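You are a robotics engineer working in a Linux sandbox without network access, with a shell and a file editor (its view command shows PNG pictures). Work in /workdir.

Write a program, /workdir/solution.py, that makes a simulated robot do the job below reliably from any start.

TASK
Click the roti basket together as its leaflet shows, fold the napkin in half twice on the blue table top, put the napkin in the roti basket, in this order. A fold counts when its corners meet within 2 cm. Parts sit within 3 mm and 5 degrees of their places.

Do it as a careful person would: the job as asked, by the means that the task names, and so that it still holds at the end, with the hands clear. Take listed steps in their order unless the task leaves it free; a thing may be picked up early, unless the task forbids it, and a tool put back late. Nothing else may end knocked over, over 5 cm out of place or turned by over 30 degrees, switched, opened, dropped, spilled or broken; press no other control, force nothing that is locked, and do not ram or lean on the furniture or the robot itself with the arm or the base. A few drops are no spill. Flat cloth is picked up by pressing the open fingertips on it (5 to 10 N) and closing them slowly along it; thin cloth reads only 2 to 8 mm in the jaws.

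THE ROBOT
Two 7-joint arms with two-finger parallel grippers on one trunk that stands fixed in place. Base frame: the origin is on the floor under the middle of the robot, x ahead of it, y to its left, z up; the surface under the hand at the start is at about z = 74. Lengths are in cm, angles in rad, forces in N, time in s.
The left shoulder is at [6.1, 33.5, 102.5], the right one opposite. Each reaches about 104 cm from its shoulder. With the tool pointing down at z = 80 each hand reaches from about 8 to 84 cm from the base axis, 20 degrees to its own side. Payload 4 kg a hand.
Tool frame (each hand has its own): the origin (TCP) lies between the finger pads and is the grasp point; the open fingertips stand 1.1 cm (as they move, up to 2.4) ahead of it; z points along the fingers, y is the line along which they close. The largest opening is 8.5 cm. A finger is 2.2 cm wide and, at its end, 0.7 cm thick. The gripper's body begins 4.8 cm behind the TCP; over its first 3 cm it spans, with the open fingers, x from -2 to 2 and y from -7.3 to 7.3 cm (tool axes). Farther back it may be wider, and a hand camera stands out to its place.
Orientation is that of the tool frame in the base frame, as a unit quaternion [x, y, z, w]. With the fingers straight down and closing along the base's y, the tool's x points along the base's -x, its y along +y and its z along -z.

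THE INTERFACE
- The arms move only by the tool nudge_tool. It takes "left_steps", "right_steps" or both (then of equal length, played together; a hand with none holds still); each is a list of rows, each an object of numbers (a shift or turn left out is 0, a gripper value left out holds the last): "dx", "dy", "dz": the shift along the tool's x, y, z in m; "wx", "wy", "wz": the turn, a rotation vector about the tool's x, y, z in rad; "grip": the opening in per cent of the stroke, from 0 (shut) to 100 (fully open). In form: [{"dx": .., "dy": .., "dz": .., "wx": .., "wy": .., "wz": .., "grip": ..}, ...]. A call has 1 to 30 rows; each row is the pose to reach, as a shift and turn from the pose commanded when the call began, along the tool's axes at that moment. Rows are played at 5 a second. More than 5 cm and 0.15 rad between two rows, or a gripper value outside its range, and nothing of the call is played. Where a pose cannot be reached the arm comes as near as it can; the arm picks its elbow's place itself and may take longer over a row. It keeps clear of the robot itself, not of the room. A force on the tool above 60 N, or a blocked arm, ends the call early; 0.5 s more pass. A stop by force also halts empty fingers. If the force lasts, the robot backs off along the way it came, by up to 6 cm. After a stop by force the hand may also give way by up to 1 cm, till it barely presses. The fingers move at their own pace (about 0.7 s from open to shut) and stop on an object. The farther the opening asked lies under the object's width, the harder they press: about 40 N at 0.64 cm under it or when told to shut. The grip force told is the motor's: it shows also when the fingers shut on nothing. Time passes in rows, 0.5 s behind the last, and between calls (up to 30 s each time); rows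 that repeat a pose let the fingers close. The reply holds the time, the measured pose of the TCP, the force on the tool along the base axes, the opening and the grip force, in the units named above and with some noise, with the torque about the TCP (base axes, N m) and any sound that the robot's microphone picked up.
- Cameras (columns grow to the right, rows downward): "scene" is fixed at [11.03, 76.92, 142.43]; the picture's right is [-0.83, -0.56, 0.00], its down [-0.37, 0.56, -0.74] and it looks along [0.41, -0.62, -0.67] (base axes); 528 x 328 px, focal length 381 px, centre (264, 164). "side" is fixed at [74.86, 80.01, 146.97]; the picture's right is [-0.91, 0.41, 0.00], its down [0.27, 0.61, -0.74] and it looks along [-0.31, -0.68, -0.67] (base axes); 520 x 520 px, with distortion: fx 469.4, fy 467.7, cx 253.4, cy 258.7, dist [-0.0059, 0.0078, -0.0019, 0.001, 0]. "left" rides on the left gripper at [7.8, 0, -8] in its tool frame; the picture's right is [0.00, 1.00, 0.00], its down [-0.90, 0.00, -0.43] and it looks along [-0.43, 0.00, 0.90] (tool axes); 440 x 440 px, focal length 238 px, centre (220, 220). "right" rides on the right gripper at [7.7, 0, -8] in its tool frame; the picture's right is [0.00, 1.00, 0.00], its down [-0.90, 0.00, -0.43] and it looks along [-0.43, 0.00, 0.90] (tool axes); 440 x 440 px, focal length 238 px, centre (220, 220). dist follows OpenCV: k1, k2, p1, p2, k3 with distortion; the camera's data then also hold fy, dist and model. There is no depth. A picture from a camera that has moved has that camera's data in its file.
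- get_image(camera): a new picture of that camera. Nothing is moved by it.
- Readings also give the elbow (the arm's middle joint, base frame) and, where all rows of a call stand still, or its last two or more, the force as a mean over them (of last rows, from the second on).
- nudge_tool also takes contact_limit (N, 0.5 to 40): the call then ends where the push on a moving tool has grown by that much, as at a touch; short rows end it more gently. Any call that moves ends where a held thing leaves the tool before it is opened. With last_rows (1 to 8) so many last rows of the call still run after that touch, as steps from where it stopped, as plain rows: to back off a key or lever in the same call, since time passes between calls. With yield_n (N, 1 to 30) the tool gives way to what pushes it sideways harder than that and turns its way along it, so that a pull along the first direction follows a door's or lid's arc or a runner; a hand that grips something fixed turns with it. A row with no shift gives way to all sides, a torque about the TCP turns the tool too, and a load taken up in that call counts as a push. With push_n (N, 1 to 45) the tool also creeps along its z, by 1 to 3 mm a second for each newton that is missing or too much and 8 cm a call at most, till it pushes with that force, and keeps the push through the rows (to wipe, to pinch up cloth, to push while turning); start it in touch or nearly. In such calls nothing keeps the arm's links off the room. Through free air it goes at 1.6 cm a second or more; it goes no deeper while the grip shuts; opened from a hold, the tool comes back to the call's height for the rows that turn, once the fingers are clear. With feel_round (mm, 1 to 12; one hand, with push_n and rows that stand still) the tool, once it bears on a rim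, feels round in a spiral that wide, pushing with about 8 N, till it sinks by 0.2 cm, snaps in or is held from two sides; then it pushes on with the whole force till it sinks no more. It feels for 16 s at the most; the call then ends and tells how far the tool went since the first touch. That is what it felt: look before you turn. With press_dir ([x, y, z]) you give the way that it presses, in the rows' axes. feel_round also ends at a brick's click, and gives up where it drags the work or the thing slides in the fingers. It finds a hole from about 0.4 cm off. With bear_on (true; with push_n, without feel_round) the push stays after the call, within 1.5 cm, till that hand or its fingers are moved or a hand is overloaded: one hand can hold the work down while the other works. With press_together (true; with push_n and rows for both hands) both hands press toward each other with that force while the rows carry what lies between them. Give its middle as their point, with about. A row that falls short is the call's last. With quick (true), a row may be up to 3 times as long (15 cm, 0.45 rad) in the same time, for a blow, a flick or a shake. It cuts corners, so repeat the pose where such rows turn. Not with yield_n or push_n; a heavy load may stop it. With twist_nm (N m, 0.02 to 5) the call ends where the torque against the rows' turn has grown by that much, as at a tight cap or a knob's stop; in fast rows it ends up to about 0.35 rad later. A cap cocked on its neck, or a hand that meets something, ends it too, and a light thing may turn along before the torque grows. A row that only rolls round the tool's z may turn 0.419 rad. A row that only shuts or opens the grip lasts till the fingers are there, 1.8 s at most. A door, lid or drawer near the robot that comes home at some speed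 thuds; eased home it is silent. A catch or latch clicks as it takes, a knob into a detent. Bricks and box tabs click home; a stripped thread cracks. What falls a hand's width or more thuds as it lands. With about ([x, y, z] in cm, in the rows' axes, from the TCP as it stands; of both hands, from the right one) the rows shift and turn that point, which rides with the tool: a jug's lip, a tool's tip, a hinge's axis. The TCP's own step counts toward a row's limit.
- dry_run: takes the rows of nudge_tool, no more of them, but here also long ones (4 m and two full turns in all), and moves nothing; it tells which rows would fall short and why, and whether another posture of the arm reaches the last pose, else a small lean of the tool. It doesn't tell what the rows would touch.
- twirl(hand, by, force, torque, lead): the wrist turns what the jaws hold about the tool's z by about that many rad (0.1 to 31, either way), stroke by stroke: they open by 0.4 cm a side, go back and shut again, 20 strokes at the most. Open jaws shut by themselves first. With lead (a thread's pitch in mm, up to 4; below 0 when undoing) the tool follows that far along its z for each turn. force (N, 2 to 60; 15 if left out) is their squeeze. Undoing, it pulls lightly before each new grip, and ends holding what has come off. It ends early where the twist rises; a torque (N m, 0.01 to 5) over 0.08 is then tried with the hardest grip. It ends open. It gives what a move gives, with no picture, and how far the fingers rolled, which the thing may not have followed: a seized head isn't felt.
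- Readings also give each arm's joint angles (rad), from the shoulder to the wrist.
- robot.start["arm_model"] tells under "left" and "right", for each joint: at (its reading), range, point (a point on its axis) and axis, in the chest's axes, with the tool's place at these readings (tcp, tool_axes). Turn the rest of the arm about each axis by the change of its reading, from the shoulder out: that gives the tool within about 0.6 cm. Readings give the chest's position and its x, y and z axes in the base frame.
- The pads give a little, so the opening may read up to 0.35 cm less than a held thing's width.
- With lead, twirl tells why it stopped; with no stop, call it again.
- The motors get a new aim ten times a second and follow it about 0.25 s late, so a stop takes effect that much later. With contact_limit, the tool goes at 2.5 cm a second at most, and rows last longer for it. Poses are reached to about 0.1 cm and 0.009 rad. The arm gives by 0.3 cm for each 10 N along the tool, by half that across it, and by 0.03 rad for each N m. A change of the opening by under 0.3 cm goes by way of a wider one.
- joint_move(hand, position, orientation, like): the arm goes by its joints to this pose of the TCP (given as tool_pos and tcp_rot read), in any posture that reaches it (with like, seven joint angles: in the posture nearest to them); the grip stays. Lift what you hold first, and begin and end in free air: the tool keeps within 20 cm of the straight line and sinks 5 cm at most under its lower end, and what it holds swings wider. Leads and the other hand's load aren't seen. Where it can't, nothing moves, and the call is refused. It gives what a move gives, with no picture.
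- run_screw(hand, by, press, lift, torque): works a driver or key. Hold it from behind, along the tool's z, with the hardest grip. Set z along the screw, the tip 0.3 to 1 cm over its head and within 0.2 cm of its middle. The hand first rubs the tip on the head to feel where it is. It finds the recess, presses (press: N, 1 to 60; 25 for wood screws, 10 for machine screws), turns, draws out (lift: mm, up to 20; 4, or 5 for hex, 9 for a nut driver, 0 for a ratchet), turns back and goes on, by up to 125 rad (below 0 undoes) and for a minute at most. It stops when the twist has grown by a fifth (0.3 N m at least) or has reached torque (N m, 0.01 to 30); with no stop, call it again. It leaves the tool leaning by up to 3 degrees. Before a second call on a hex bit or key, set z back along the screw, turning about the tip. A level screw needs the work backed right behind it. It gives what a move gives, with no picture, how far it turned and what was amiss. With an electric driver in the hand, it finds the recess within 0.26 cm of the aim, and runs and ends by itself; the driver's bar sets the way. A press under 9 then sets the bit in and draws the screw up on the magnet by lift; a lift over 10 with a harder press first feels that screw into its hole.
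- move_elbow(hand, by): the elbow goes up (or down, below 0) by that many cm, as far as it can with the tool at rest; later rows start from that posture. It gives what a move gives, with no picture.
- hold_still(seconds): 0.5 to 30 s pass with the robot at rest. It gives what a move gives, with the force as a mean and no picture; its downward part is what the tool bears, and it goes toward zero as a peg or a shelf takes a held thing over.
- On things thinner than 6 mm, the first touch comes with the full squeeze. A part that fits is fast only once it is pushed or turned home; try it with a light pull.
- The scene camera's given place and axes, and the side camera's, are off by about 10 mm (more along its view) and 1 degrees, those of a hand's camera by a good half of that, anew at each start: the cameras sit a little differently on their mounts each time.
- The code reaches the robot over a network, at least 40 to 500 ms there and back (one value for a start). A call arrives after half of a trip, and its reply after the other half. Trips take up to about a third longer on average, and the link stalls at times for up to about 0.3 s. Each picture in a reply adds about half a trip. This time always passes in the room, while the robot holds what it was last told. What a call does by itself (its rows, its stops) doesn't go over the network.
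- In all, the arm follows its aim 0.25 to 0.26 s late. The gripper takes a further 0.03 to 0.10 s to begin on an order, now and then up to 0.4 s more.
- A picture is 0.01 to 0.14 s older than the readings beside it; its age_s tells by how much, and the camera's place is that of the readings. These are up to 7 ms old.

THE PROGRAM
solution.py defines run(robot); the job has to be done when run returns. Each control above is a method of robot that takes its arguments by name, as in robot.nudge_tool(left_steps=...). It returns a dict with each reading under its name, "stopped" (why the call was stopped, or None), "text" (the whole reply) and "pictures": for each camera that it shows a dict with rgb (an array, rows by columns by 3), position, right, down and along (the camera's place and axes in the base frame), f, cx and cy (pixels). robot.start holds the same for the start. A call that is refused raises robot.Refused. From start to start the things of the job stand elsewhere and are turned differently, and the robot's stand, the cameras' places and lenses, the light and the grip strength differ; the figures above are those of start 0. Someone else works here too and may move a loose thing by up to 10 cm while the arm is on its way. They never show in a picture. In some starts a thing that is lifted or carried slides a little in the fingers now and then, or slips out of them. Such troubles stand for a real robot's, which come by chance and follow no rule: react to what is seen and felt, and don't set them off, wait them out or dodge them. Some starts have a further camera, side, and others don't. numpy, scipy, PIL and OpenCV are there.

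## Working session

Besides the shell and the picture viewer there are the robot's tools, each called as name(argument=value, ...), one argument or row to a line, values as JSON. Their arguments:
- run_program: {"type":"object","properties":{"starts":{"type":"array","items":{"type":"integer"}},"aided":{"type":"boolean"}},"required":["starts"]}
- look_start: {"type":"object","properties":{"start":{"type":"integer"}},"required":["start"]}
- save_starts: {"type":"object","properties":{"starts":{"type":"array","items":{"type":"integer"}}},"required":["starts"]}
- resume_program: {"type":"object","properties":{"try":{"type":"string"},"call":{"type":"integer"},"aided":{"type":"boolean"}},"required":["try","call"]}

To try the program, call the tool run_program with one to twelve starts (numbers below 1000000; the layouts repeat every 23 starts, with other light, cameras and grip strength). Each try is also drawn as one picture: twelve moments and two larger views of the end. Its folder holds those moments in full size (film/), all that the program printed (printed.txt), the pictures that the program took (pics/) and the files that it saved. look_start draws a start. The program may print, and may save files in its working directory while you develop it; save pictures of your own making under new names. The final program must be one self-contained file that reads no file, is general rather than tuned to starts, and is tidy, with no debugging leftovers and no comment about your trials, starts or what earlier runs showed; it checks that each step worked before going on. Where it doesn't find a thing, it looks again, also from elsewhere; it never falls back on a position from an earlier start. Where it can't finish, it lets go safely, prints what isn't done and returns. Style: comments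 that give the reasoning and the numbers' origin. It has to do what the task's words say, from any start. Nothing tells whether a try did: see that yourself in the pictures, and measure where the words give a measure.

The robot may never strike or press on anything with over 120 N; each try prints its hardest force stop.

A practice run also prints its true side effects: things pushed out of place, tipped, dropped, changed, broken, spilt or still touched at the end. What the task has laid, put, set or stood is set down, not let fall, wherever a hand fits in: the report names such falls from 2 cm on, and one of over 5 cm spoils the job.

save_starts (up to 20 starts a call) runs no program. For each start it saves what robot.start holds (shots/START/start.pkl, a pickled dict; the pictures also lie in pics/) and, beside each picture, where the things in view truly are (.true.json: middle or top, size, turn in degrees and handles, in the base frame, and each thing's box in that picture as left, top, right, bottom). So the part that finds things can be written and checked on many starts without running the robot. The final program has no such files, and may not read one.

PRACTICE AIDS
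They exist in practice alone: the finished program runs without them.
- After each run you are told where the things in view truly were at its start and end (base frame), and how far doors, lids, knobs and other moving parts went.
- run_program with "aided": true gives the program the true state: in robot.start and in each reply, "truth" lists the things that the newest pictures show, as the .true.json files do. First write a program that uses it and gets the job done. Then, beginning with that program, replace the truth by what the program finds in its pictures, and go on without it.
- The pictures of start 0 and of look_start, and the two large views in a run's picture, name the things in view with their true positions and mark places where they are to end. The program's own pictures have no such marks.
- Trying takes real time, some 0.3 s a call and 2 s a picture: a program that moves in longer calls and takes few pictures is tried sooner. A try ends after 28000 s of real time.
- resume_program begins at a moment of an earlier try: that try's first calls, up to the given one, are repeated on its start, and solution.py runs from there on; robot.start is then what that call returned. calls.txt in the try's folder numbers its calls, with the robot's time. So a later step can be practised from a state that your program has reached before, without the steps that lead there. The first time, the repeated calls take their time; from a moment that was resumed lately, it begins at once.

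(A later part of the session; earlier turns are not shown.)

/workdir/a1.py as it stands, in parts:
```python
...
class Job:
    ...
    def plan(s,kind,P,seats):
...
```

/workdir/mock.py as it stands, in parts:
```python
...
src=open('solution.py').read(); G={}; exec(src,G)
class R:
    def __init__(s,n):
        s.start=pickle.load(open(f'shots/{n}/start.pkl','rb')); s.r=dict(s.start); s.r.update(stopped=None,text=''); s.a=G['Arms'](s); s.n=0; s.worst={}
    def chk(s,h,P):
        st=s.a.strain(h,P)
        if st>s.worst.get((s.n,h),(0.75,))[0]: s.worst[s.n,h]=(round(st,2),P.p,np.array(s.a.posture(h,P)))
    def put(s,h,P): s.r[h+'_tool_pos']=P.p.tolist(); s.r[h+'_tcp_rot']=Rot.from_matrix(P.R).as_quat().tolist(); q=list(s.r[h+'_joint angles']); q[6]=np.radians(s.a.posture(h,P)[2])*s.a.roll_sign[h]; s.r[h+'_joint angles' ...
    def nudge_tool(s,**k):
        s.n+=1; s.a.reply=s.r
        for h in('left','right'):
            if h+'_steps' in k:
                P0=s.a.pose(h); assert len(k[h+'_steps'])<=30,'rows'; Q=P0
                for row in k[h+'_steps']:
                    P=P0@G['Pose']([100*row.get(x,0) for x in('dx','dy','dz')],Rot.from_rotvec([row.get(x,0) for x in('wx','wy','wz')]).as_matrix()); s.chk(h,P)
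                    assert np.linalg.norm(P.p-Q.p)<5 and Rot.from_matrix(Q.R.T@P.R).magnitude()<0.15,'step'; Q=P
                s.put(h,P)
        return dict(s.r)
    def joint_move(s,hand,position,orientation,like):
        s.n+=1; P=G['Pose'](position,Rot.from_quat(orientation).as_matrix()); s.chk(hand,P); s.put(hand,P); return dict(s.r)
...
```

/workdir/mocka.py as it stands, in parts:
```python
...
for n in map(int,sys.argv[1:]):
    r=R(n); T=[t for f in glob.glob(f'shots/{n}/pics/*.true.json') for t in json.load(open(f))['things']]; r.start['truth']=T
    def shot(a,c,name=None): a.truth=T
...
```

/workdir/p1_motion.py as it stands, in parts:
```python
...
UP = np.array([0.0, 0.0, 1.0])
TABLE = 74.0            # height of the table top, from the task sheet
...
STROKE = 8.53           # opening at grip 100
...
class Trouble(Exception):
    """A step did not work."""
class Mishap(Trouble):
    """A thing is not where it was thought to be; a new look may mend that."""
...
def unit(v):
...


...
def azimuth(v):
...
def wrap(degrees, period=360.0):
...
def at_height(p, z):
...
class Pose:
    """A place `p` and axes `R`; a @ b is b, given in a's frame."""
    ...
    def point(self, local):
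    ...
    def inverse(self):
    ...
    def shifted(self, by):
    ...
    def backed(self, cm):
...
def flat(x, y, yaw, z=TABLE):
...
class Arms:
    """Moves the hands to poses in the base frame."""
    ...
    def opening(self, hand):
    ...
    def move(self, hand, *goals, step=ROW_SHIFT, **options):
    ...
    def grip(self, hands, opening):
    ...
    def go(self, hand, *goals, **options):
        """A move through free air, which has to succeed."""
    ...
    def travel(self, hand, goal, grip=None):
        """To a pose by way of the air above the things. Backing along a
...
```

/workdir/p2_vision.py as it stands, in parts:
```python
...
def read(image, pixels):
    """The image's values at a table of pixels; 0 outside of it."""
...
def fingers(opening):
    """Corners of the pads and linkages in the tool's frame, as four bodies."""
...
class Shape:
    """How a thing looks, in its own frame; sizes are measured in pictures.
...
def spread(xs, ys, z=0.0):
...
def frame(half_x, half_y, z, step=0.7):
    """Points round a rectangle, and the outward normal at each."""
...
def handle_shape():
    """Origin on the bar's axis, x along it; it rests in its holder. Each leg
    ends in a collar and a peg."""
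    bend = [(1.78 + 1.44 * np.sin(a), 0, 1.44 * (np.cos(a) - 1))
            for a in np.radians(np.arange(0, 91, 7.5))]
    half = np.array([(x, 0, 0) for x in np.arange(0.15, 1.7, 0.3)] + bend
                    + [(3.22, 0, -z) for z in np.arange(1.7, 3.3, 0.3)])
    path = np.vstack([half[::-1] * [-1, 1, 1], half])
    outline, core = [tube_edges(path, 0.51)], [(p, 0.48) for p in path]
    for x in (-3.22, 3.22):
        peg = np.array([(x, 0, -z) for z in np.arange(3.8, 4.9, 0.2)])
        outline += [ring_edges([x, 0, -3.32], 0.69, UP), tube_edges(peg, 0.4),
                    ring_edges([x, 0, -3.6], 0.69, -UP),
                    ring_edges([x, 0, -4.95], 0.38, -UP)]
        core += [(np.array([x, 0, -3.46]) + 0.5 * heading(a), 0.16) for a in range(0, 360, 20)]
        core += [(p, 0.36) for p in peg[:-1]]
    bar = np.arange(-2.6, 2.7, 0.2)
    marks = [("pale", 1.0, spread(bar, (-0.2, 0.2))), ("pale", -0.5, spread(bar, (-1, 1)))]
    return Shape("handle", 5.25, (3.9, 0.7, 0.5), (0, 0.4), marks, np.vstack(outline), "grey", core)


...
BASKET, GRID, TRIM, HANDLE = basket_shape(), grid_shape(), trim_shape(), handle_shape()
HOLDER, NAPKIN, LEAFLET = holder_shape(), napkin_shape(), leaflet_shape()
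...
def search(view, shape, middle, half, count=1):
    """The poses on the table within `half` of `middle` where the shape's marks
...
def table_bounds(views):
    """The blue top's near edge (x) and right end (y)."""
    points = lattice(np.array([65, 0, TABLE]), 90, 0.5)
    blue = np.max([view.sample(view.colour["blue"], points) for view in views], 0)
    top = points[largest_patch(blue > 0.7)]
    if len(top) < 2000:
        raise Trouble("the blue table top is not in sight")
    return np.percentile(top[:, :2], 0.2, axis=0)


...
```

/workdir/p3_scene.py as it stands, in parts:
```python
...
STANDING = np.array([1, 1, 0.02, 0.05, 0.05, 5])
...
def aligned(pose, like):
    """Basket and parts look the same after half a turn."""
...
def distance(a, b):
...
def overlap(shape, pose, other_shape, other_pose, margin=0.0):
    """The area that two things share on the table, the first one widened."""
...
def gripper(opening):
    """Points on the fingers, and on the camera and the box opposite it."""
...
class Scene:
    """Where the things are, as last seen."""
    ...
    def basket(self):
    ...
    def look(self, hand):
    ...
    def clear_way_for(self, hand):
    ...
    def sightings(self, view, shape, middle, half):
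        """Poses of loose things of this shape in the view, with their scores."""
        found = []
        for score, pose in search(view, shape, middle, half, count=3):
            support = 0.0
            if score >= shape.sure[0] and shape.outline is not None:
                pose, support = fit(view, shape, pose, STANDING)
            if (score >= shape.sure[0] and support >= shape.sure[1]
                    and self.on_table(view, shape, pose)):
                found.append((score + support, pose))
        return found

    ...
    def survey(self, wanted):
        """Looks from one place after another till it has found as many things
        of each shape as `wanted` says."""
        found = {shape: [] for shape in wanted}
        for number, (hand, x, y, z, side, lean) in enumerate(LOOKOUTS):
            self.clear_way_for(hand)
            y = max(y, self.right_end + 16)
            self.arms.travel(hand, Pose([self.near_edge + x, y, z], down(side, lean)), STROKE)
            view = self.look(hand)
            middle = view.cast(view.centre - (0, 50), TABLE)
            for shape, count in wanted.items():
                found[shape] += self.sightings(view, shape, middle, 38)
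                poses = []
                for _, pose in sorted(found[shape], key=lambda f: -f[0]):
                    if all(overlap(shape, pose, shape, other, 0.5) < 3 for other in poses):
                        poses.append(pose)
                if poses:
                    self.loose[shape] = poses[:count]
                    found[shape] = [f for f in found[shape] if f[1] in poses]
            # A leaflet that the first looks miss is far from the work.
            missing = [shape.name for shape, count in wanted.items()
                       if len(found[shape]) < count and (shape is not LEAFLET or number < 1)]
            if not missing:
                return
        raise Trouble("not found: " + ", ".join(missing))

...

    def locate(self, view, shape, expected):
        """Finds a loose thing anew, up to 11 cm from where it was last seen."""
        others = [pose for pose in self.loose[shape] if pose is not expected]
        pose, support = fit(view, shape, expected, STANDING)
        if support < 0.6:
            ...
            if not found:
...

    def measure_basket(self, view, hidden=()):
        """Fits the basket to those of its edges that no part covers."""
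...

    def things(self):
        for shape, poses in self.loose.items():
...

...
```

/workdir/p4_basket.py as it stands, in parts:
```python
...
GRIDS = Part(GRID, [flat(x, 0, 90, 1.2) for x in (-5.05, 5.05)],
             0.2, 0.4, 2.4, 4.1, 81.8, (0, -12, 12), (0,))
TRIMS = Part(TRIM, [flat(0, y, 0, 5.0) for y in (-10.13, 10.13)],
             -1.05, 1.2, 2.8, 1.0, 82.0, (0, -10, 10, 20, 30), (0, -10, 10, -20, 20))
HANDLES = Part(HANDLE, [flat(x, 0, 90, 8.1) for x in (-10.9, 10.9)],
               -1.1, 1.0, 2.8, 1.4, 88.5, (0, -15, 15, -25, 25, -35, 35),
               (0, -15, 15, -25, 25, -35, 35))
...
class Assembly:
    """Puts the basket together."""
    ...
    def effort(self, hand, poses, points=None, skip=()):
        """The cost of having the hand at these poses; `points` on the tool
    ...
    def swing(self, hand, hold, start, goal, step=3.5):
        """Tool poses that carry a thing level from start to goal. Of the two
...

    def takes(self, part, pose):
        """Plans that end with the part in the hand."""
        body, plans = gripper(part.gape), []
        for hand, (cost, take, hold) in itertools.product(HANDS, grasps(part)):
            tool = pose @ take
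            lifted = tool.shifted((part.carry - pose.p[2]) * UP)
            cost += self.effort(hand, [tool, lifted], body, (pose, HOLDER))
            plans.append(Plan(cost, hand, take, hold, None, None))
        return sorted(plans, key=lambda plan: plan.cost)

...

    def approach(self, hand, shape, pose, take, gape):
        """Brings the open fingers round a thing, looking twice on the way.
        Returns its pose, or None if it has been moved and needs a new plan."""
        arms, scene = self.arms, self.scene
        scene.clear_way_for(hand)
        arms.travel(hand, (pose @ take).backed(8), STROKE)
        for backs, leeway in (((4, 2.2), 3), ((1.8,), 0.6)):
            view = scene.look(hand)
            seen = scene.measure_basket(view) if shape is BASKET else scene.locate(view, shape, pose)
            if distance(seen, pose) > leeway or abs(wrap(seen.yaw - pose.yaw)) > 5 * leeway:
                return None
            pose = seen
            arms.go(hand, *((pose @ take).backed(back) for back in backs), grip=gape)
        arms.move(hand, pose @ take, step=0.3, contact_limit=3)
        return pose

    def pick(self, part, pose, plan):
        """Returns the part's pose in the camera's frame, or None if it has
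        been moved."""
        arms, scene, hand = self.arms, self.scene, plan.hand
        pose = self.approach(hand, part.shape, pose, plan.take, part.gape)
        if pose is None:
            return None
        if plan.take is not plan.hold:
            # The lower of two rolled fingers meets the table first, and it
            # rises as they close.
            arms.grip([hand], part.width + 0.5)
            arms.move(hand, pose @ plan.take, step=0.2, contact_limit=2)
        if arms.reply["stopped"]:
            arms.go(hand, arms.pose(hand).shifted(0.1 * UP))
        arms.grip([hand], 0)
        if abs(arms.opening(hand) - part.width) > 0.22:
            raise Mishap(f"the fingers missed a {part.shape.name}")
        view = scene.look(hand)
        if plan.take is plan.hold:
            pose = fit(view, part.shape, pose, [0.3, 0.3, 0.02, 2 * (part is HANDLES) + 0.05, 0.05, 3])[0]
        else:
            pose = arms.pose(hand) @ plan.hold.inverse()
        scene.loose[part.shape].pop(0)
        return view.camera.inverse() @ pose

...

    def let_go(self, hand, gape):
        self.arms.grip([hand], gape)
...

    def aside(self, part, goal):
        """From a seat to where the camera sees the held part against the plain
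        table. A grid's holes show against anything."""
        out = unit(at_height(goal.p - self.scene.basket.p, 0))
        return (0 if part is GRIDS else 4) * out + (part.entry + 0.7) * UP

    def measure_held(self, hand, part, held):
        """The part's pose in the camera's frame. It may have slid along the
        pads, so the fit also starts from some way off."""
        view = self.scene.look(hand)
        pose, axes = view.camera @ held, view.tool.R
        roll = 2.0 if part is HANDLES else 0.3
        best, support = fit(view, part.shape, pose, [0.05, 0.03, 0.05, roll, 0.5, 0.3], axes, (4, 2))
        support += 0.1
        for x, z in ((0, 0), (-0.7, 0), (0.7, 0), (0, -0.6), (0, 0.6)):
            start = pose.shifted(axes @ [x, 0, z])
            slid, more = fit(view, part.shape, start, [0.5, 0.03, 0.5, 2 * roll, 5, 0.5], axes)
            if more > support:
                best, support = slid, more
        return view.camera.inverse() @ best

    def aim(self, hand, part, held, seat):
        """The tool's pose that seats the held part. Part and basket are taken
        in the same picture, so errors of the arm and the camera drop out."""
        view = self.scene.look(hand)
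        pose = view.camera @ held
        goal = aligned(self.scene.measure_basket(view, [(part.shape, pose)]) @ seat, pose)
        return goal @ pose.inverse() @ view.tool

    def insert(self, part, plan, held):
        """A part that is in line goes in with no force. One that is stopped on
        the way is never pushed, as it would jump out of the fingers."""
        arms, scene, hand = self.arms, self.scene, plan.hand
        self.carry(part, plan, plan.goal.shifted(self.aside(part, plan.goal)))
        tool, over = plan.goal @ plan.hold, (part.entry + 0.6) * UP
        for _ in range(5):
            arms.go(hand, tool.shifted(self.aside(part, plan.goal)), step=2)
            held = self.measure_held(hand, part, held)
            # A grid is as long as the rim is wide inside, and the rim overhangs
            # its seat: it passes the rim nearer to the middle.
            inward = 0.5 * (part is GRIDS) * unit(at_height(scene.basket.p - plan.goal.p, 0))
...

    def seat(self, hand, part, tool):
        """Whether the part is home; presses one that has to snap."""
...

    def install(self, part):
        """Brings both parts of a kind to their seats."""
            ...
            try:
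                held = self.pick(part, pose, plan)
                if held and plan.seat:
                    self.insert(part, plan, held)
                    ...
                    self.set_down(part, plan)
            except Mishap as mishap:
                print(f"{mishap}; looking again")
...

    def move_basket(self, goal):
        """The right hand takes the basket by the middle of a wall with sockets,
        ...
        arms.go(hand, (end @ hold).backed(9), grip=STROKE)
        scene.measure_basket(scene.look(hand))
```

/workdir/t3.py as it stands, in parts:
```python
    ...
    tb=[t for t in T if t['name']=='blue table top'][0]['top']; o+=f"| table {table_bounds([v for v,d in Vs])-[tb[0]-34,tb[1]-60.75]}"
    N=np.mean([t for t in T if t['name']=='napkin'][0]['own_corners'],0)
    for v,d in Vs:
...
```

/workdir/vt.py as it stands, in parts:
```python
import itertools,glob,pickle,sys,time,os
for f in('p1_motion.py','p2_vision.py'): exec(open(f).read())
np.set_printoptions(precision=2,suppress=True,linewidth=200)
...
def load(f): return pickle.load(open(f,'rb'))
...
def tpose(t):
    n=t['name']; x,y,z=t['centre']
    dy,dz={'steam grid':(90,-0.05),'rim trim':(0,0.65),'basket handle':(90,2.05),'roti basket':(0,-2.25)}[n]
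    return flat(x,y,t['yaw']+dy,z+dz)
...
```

```bash
cd /workdir && python - <<'E'
s=open('p3_scene.py').read()
a=s.index('    def locate(self'); b=s.index('    def things(self')
s=s[:a]+'''    def refine(self, view, shape, expected, start=None):
        """Measures a loose thing where it is expected, and notes its pose."""
        pose, support = fit(view, shape, start or expected, STANDING)
        if support < shape.sure[1]:
            raise Mishap(f"a {shape.name} is not where it was")
        self.loose[shape] = [pose] + [p for p in self.loose[shape] if p is not expected]
        return pose

    def locate(self, view, shape, expected):
        """The same for a thing that somebody may have moved by up to 10 cm."""
        others = [pose for pose in self.loose[shape] if pose is not expected]
        found = [(score, pose) for score, pose in self.sightings(view, shape, expected.p, 11)
                 if all(distance(pose, other) > 3 for other in others)]
        pose = max(found, key=lambda f: f[0], default=(0, expected))[1]
        start = Pose(at_height(pose.p, expected.p[2]), aligned(pose, expected).R)
        return self.refine(view, shape, expected, start)

    def hide_seated(self, view):
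        """Seated trims and handles cover edges of the basket."""
        for shape, seat in self.seated:
            if shape is not GRID:
                view.hide((self.basket @ seat).point(shape.box))
        return view

'''+s[b:]
s=s.replace('''        found = []
        for score, pose in search(view, shape, middle, half, count=3):''','''        found = []
        for score, pose in search(view, shape, middle, half, count=3) if shape.marks else ():''')
s=s.replace('''                if poses:
                    self.loose[shape] = poses[:count]
                    found[shape] = [f for f in found[shape] if f[1] in poses]
''','''                found[shape] = [f for f in found[shape] if f[1] in poses]
                like = (self.loose[shape] + poses)[:1]
                if poses:
                    self.loose[shape] = [aligned(pose, *like) for pose in poses[:count]]
''')
open('p3_scene.py','w').write(s)

s=open('p2_vision.py').read()
s=s.replace('''    bar = np.arange(-2.6, 2.7, 0.2)
    marks = [("pale", 1.0, spread(bar, (-0.2, 0.2))), ("pale", -0.5, spread(bar, (-1, 1)))]
    return Shape("handle", 5.25, (3.9, 0.7, 0.5), (0, 0.4), marks,''','''    return Shape("handle", 5.25, (3.9, 0.7, 0.5), (0, 0.4), [],''')
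open('p2_vision.py','w').write(s)

s=open('p4_basket.py').read()
s=s.replace('''            lifted = tool.shifted((part.carry - pose.p[2]) * UP)
            cost += self.effort(hand, [tool, lifted], body, (pose, HOLDER))
''','''            cost += self.effort(hand, [tool, tool.shifted(lifted)], body, (pose, HOLDER))
''')
s=s.replace('''        body, plans = gripper(part.gape), []
''','''        body, lifted, plans = gripper(part.gape), self.lift(part, pose)[-1], []
''')
s=s.replace('''    def takes(self, part, pose):''','''    def lift(self, part, pose):
        """The shifts that take a part up from the table. A grid that may have
        the napkin's edge on it is drawn out from under it first."""
        napkin, out = self.scene.loose[NAPKIN][0], np.zeros(3)
        on_table = pose.p[2] < TABLE + GRID.rest + 0.1
        if part.shape is GRID and on_table and overlap(GRID, pose, NAPKIN, napkin, 0.3):
            out[1] = np.copysign(4, pose.p[1] - napkin.p[1])
        return [2 * UP, 2 * UP + out, (part.carry - pose.p[2]) * UP + out]

    def takes(self, part, pose):''')
a=s.index('    def approach(self'); b=s.index('    def let_go(self')
s=s[:a]+'''    def approach(self, hand, shape, pose, take, gape):
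        """Brings the open fingers round a thing, looking twice on the way.
        Returns its pose, or None if it has been moved and needs a new plan."""
        arms, scene = self.arms, self.scene
        scene.clear_way_for(hand)
        arms.travel(hand, (pose @ take).backed(8), STROKE)
        for find, leeway, backs in ((scene.locate, 3, (4, 2.2)), (scene.refine, 0.6, (1.8,))):
            seen = find(scene.hide_seated(scene.look(hand)), shape, pose)
            if distance(seen, pose) > leeway or abs(wrap(seen.yaw - pose.yaw)) > 5 * leeway:
                return None
            pose = seen
            arms.go(hand, *((pose @ take).backed(back) for back in backs), grip=gape)
        arms.move(hand, pose @ take, step=0.3, contact_limit=3)
        return pose

    def pick(self, part, pose, plan):
        """Closes the fingers on the part. Returns its pose, in the base frame
        and in the camera's."""
        arms, scene, hand = self.arms, self.scene, plan.hand
        if plan.take is not plan.hold:
            # The lower of two rolled fingers meets the table first, and it
            # rises as they close.
            arms.grip([hand], part.width + 0.5)
            arms.move(hand, pose @ plan.take, step=0.2, contact_limit=2)
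        if arms.reply["stopped"]:
            arms.go(hand, arms.pose(hand).shifted(0.1 * UP))
        arms.grip([hand], 0)
        if abs(arms.opening(hand) - part.width) > 0.22:
            raise Mishap(f"the fingers missed a {part.shape.name}")
        scene.loose[part.shape].pop(0)
        view = scene.look(hand)
        seen = view.tool @ plan.hold.inverse()
        if plan.take is plan.hold:
            tilt = 2.0 if part is HANDLES else 0.05   # it has play in its holder
            seen = fit(view, part.shape, pose, [0.3, 0.3, 0.02, tilt, 0.05, 3])[0]
        return view.camera.inverse() @ seen

    def carry(self, part, plan, start, goal):
        """Lifts the held part and takes it over the things to above the goal."""
        arms, hand = self.arms, plan.hand
        *first, last = self.lift(part, start)
        tool = arms.pose(hand)
        arms.go(hand, *map(tool.shifted, first), step=0.5)
        # It turns only where it has room in front of the leaflet.
        x, y, z = start.p + last
        start = flat(min(x, self.scene.near_edge + 33), y, start.yaw, z)
        way = self.swing(hand, plan.hold, start, Pose(at_height(goal.p, z), goal.R))[1]
        arms.go(hand, tool.shifted(last), start @ plan.hold, *way, step=3.5)

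    def set_down(self, part, plan):
        """From above the plan's goal on the table."""
        arms, hand, tool = self.arms, plan.hand, plan.goal @ plan.hold
        arms.go(hand, tool.shifted(1.8 * UP), step=2)
        arms.move(hand, tool.shifted(0.05 * UP), step=0.2, contact_limit=2)
        self.scene.loose[part.shape].append(plan.goal)
        self.let_go(hand, part.gape)

'''+s[b:]
s=s.replace('''Returns its pose, in the base frame
        and in the camera's."""''','''Returns its pose in the camera's frame."""''')
a=s.index('    def aside(self'); b=s.index('    def seat(self')
s=s[:a]+'''    def aside(self, part, goal):
        """From a seat to where the camera sees the held part against the plain
        table. A grid's holes show against anything."""
        out = unit(at_height(goal.p - self.scene.basket.p, 0))
        return (0 if part is GRIDS else 4) * out + (part.entry + 0.7) * UP

    def measure_held(self, hand, part, held):
        """The part's pose in the camera's frame. It may have slid along the
        pads, so the fit also starts from some way off."""
        view = self.scene.look(hand)
        pose, axes = view.camera @ held, view.tool.R
        roll = 2.0 if part is HANDLES else 0.3
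        best, support = fit(view, part.shape, pose, [0.05, 0.03, 0.05, roll, 0.5, 0.3], axes, (4, 2))
        support += 0.1
        for x, z in ((0, 0), (-0.7, 0), (0.7, 0), (0, -0.6), (0, 0.6)):
            start = pose.shifted(axes @ [x, 0, z])
            slid, more = fit(view, part.shape, start, [0.5, 0.03, 0.5, 2 * roll, 5, 0.5], axes)
            if more > support:
                best, support = slid, more
        return view.camera.inverse() @ best

    def aim(self, hand, part, held, seat):
        """The tool's pose that seats the held part. Part and basket are taken
        in the same picture, so errors of the arm and the camera drop out."""
        scene = self.scene
        for find in (scene.refine, scene.locate):
            view = scene.hide_seated(scene.look(hand))
            pose = view.camera @ held
            view.hide(pose.point(part.shape.box))
            try:
                goal = aligned(find(view, BASKET, scene.basket) @ seat, pose)
                return goal @ pose.inverse() @ view.tool
            except Mishap:
                self.arms.go(hand, view.tool.shifted(3 * UP), view.tool.shifted(3 * UP).backed(15))
        raise Trouble("the basket is out of sight")

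    def insert(self, part, plan, held):
        """From above the seat. A part that is in line goes in with no force.
        One that is stopped is never pushed: it would jump out of the fingers."""
        arms, scene, hand = self.arms, self.scene, plan.hand
        tool = plan.goal @ plan.hold
        for _ in range(5):
            goal = scene.basket @ plan.seat
            arms.go(hand, tool.shifted(self.aside(part, goal)), step=2)
            held = self.measure_held(hand, part, held)
            # A grid is as long as the rim is wide inside, and the rim overhangs
            # its seat: it passes the rim nearer to the middle.
            inward = 0.5 * (part is GRIDS) * unit(at_height(scene.basket.p - goal.p, 0))
            over = (part.entry + 0.6) * UP + inward
            for _ in range(3):
                arms.go(hand, tool.shifted(over), step=2)
                before, tool = tool, self.aim(hand, part, held, plan.seat)
                if np.linalg.norm(tool.p - before.p) < 0.3:
                    break
            way = [tool.shifted(over - 0.2 * UP)]
            if part is GRIDS:
                way += [tool.shifted(1.5 * UP + inward), tool.shifted(1.2 * UP)]
            arms.move(hand, *way, tool.shifted(-0.1 * UP), step=0.2, contact_limit=3)
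            if self.seat(hand, part, tool):
                scene.seated.append((part.shape, plan.seat))
                return self.let_go(hand, part.gape)
            arms.go(hand, arms.pose(hand).shifted(0.3 * UP + inward), tool.shifted(over), step=0.4)
        raise Trouble(f"a {part.shape.name} does not go into its place")

'''+s[b:]
a=s.index('            try:\n                held = self.pick'); b=s.index('            except Mishap as mishap')
s=s[:a]+'''            try:
                pose = self.approach(plan.hand, part.shape, pose, plan.take, part.gape)
                if pose is None:
                    continue
                held = self.pick(part, pose, plan)
                if plan.seat:
                    self.carry(part, plan, pose, plan.goal.shifted(self.aside(part, plan.goal)))
                    self.insert(part, plan, held)
                else:
                    self.carry(part, plan, pose, plan.goal)
                    self.set_down(part, plan)
'''+s[b:]
s=s.replace("        scene.measure_basket(scene.look(hand))\n","        scene.locate(scene.hide_seated(scene.look(hand)), BASKET, end)\n")
open('p4_basket.py','w').write(s)
E
cat > p6_main.py <<'E'


# ----------------------------------------------------------------------- job

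def places(scene):
    """Where the folded napkin's closed corner is to lie, and the basket."""
    napkin = scene.loose[NAPKIN][0]
    x, y = max(39, scene.near_edge + 6.5), min(8, scene.loose[HOLDER][0].p[1] - 19)
    basket_y = min(y - 34, napkin.point(NAPKIN.box)[:, 1].min() - 13.5)
    return np.array([x, y, TABLE]), flat(x + 0.34 * (y - basket_y), basket_y, -7)


def assemble(scene):
    assembly = Assembly(scene)
    assembly.install(GRIDS)
    assembly.install(TRIMS)
    assembly.move_basket(places(scene)[1])
    assembly.install(HANDLES)
E
cat > mockb.py <<'E'
"""assembly planning against a fake robot, with the true places"""
import pickle,sys,os,json,glob,time
for f in('p1_motion.py','p2_vision.py','p3_scene.py','p4_basket.py','p6_main.py'): exec(open(f).read())
np.set_printoptions(precision=1,suppress=True,linewidth=200)
G=globals(); Rot=Rotation
src=open('mock.py').read(); exec(src[src.index('class R:'):src.index('r=R(int')])
def tpose(t):
    n=t['name']; x,y,z=t['centre']
    if 'leaflet' in n: return flat(x,y,t['yaw']+180)@flat(0,9.65,0,0)
    dy,dz={'steam grid':(90,-0.0),'rim trim':(0,0.7),'basket handle':(90,2.05),'roti basket':(0,-2.2)}[n]
    return flat(x,y,t['yaw']+dy,z+dz)
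class FV:
    def __init__(s,a,h): s.tool=s.camera=a.pose(h)
    def hide(s,p): pass
Scene.look=lambda s,h:FV(s.arms,h)
def same(s,v,sh,e,start=None): s.loose[sh]=[e]+[p for p in s.loose[sh] if p is not e]; return e
Scene.locate=Scene.refine=same
fit=lambda v,sh,p,*a:(p,1.0)
Arms.heard=lambda s,x:True
ch=Assembly.choose
def choose(s,part,seats):
    t=time.time(); pose,p=ch(s,part,seats); Arms.opening=lambda a,h:part.width; z=p.take.R[:,2]
    print(f"  {part.shape.name:6s} {p.hand:5s} cost {p.cost:5.2f} at {pose.p[:2]} {pose.yaw:4.0f} lean x{np.degrees(np.arcsin(z[0])):3.0f} y{np.degrees(np.arcsin(z[1])):3.0f} cam {(pose@p.take).yaw:4.0f}->{(p.goal@p.hold).yaw:4.0f} to {p.goal.p} {p.goal.yaw:4.0f} {'' if p.seat else 'STOP'} {time.time()-t:.1f}s"); return pose,p
Assembly.choose=choose
for n in map(int,sys.argv[1:]):
    r=R(n); T=[t for f in glob.glob(f'shots/{n}/pics/*.true.json') for t in json.load(open(f))['things']]
    T+=[t for f in glob.glob(f'runs/034_start{n}/0[1-9]*.pkl') for t in pickle.load(open(f,'rb'))['truth'] if 'leaflet' in t['name']]
    D={(t['name'],tuple(t['centre'][:2])):t for t in T if 'centre' in t}
    sc=Scene(Arms(r)); top=[t for t in T if t['name']=='blue table top'][0]['top']; sc.near_edge=top[0]-34.8; sc.right_end=top[1]-61
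    for sh,nm in((BASKET,'roti basket'),(GRID,'steam grid'),(TRIM,'rim trim'),(HANDLE,'basket handle'),(LEAFLET,'roti basket leaflet')): sc.loose[sh]=[tpose(t) for (k,_),t in D.items() if k==nm]
    sc.loose[LEAFLET]=sc.loose[LEAFLET][:1]; sc.loose[HOLDER]=[flat(top[0]-2,top[1]+37,0,74.8)]
    c=np.array([t for t in T if t['name']=='napkin'][0]['own_corners']); sc.loose[NAPKIN]=[flat(*c.mean(0)[:2],azimuth(c[1]-c[0]+c[2]-c[3]),74.1)]
    print('##',n,'E',sc.near_edge,'leaflet',len(sc.loose[LEAFLET]),'F',places(sc)[1].p[:2])
    assemble(sc)
    w=[(k,v) for k,v in r.worst.items() if v[0]>0.93]
    if w: print('   STRAIN',len(w),*max(w,key=lambda kv:kv[1][0]))
E
time python mockb.py 0 1 2 3 5 6
```

```text
## 0 E 35.2 leaflet 1 F [ 55.3 -31.9]
  grid   right cost  0.43 at [49.2 22.5] -179 lean x-12 y  0 cam    1->  -3 to [ 57.9 -32.9  75.2]  177  0.1sTraceback (most recent call last):
  File "/workdir/mockb.py", line 34, in <module>
    assemble(sc)
    ~~~~~~~~^^^^
  File "<string>", line 15, in assemble
  File "<string>", line 306, in install
  File "/workdir/mockb.py", line 22, in choose
    t=time.time(); pose,p=ch(s,part,seats); Arms.opening=lambda a,h:part.width; z=p.take.R[:,2]
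                          ~~^^^^^^^^^^^^^^
  File "<string>", line 152, in choose
  File "<string>", line 121, in stopover
  File "<string>", line 122, in <genexpr>
  File "<string>", line 30, in overlap
cv2.error: OpenCV(4.12.0) :-1: error: (-5:Bad argument) in function 'boxPoints'
> Overload resolution failed:
>  - Can't parse ''box' size'. Sequence item with index 0 has a wrong type
>  - Can't parse ''box' size'. Sequence item with index 0 has a wrong type


real	0m1.948s
user	0m1.150s
sys	0m0.173s
```

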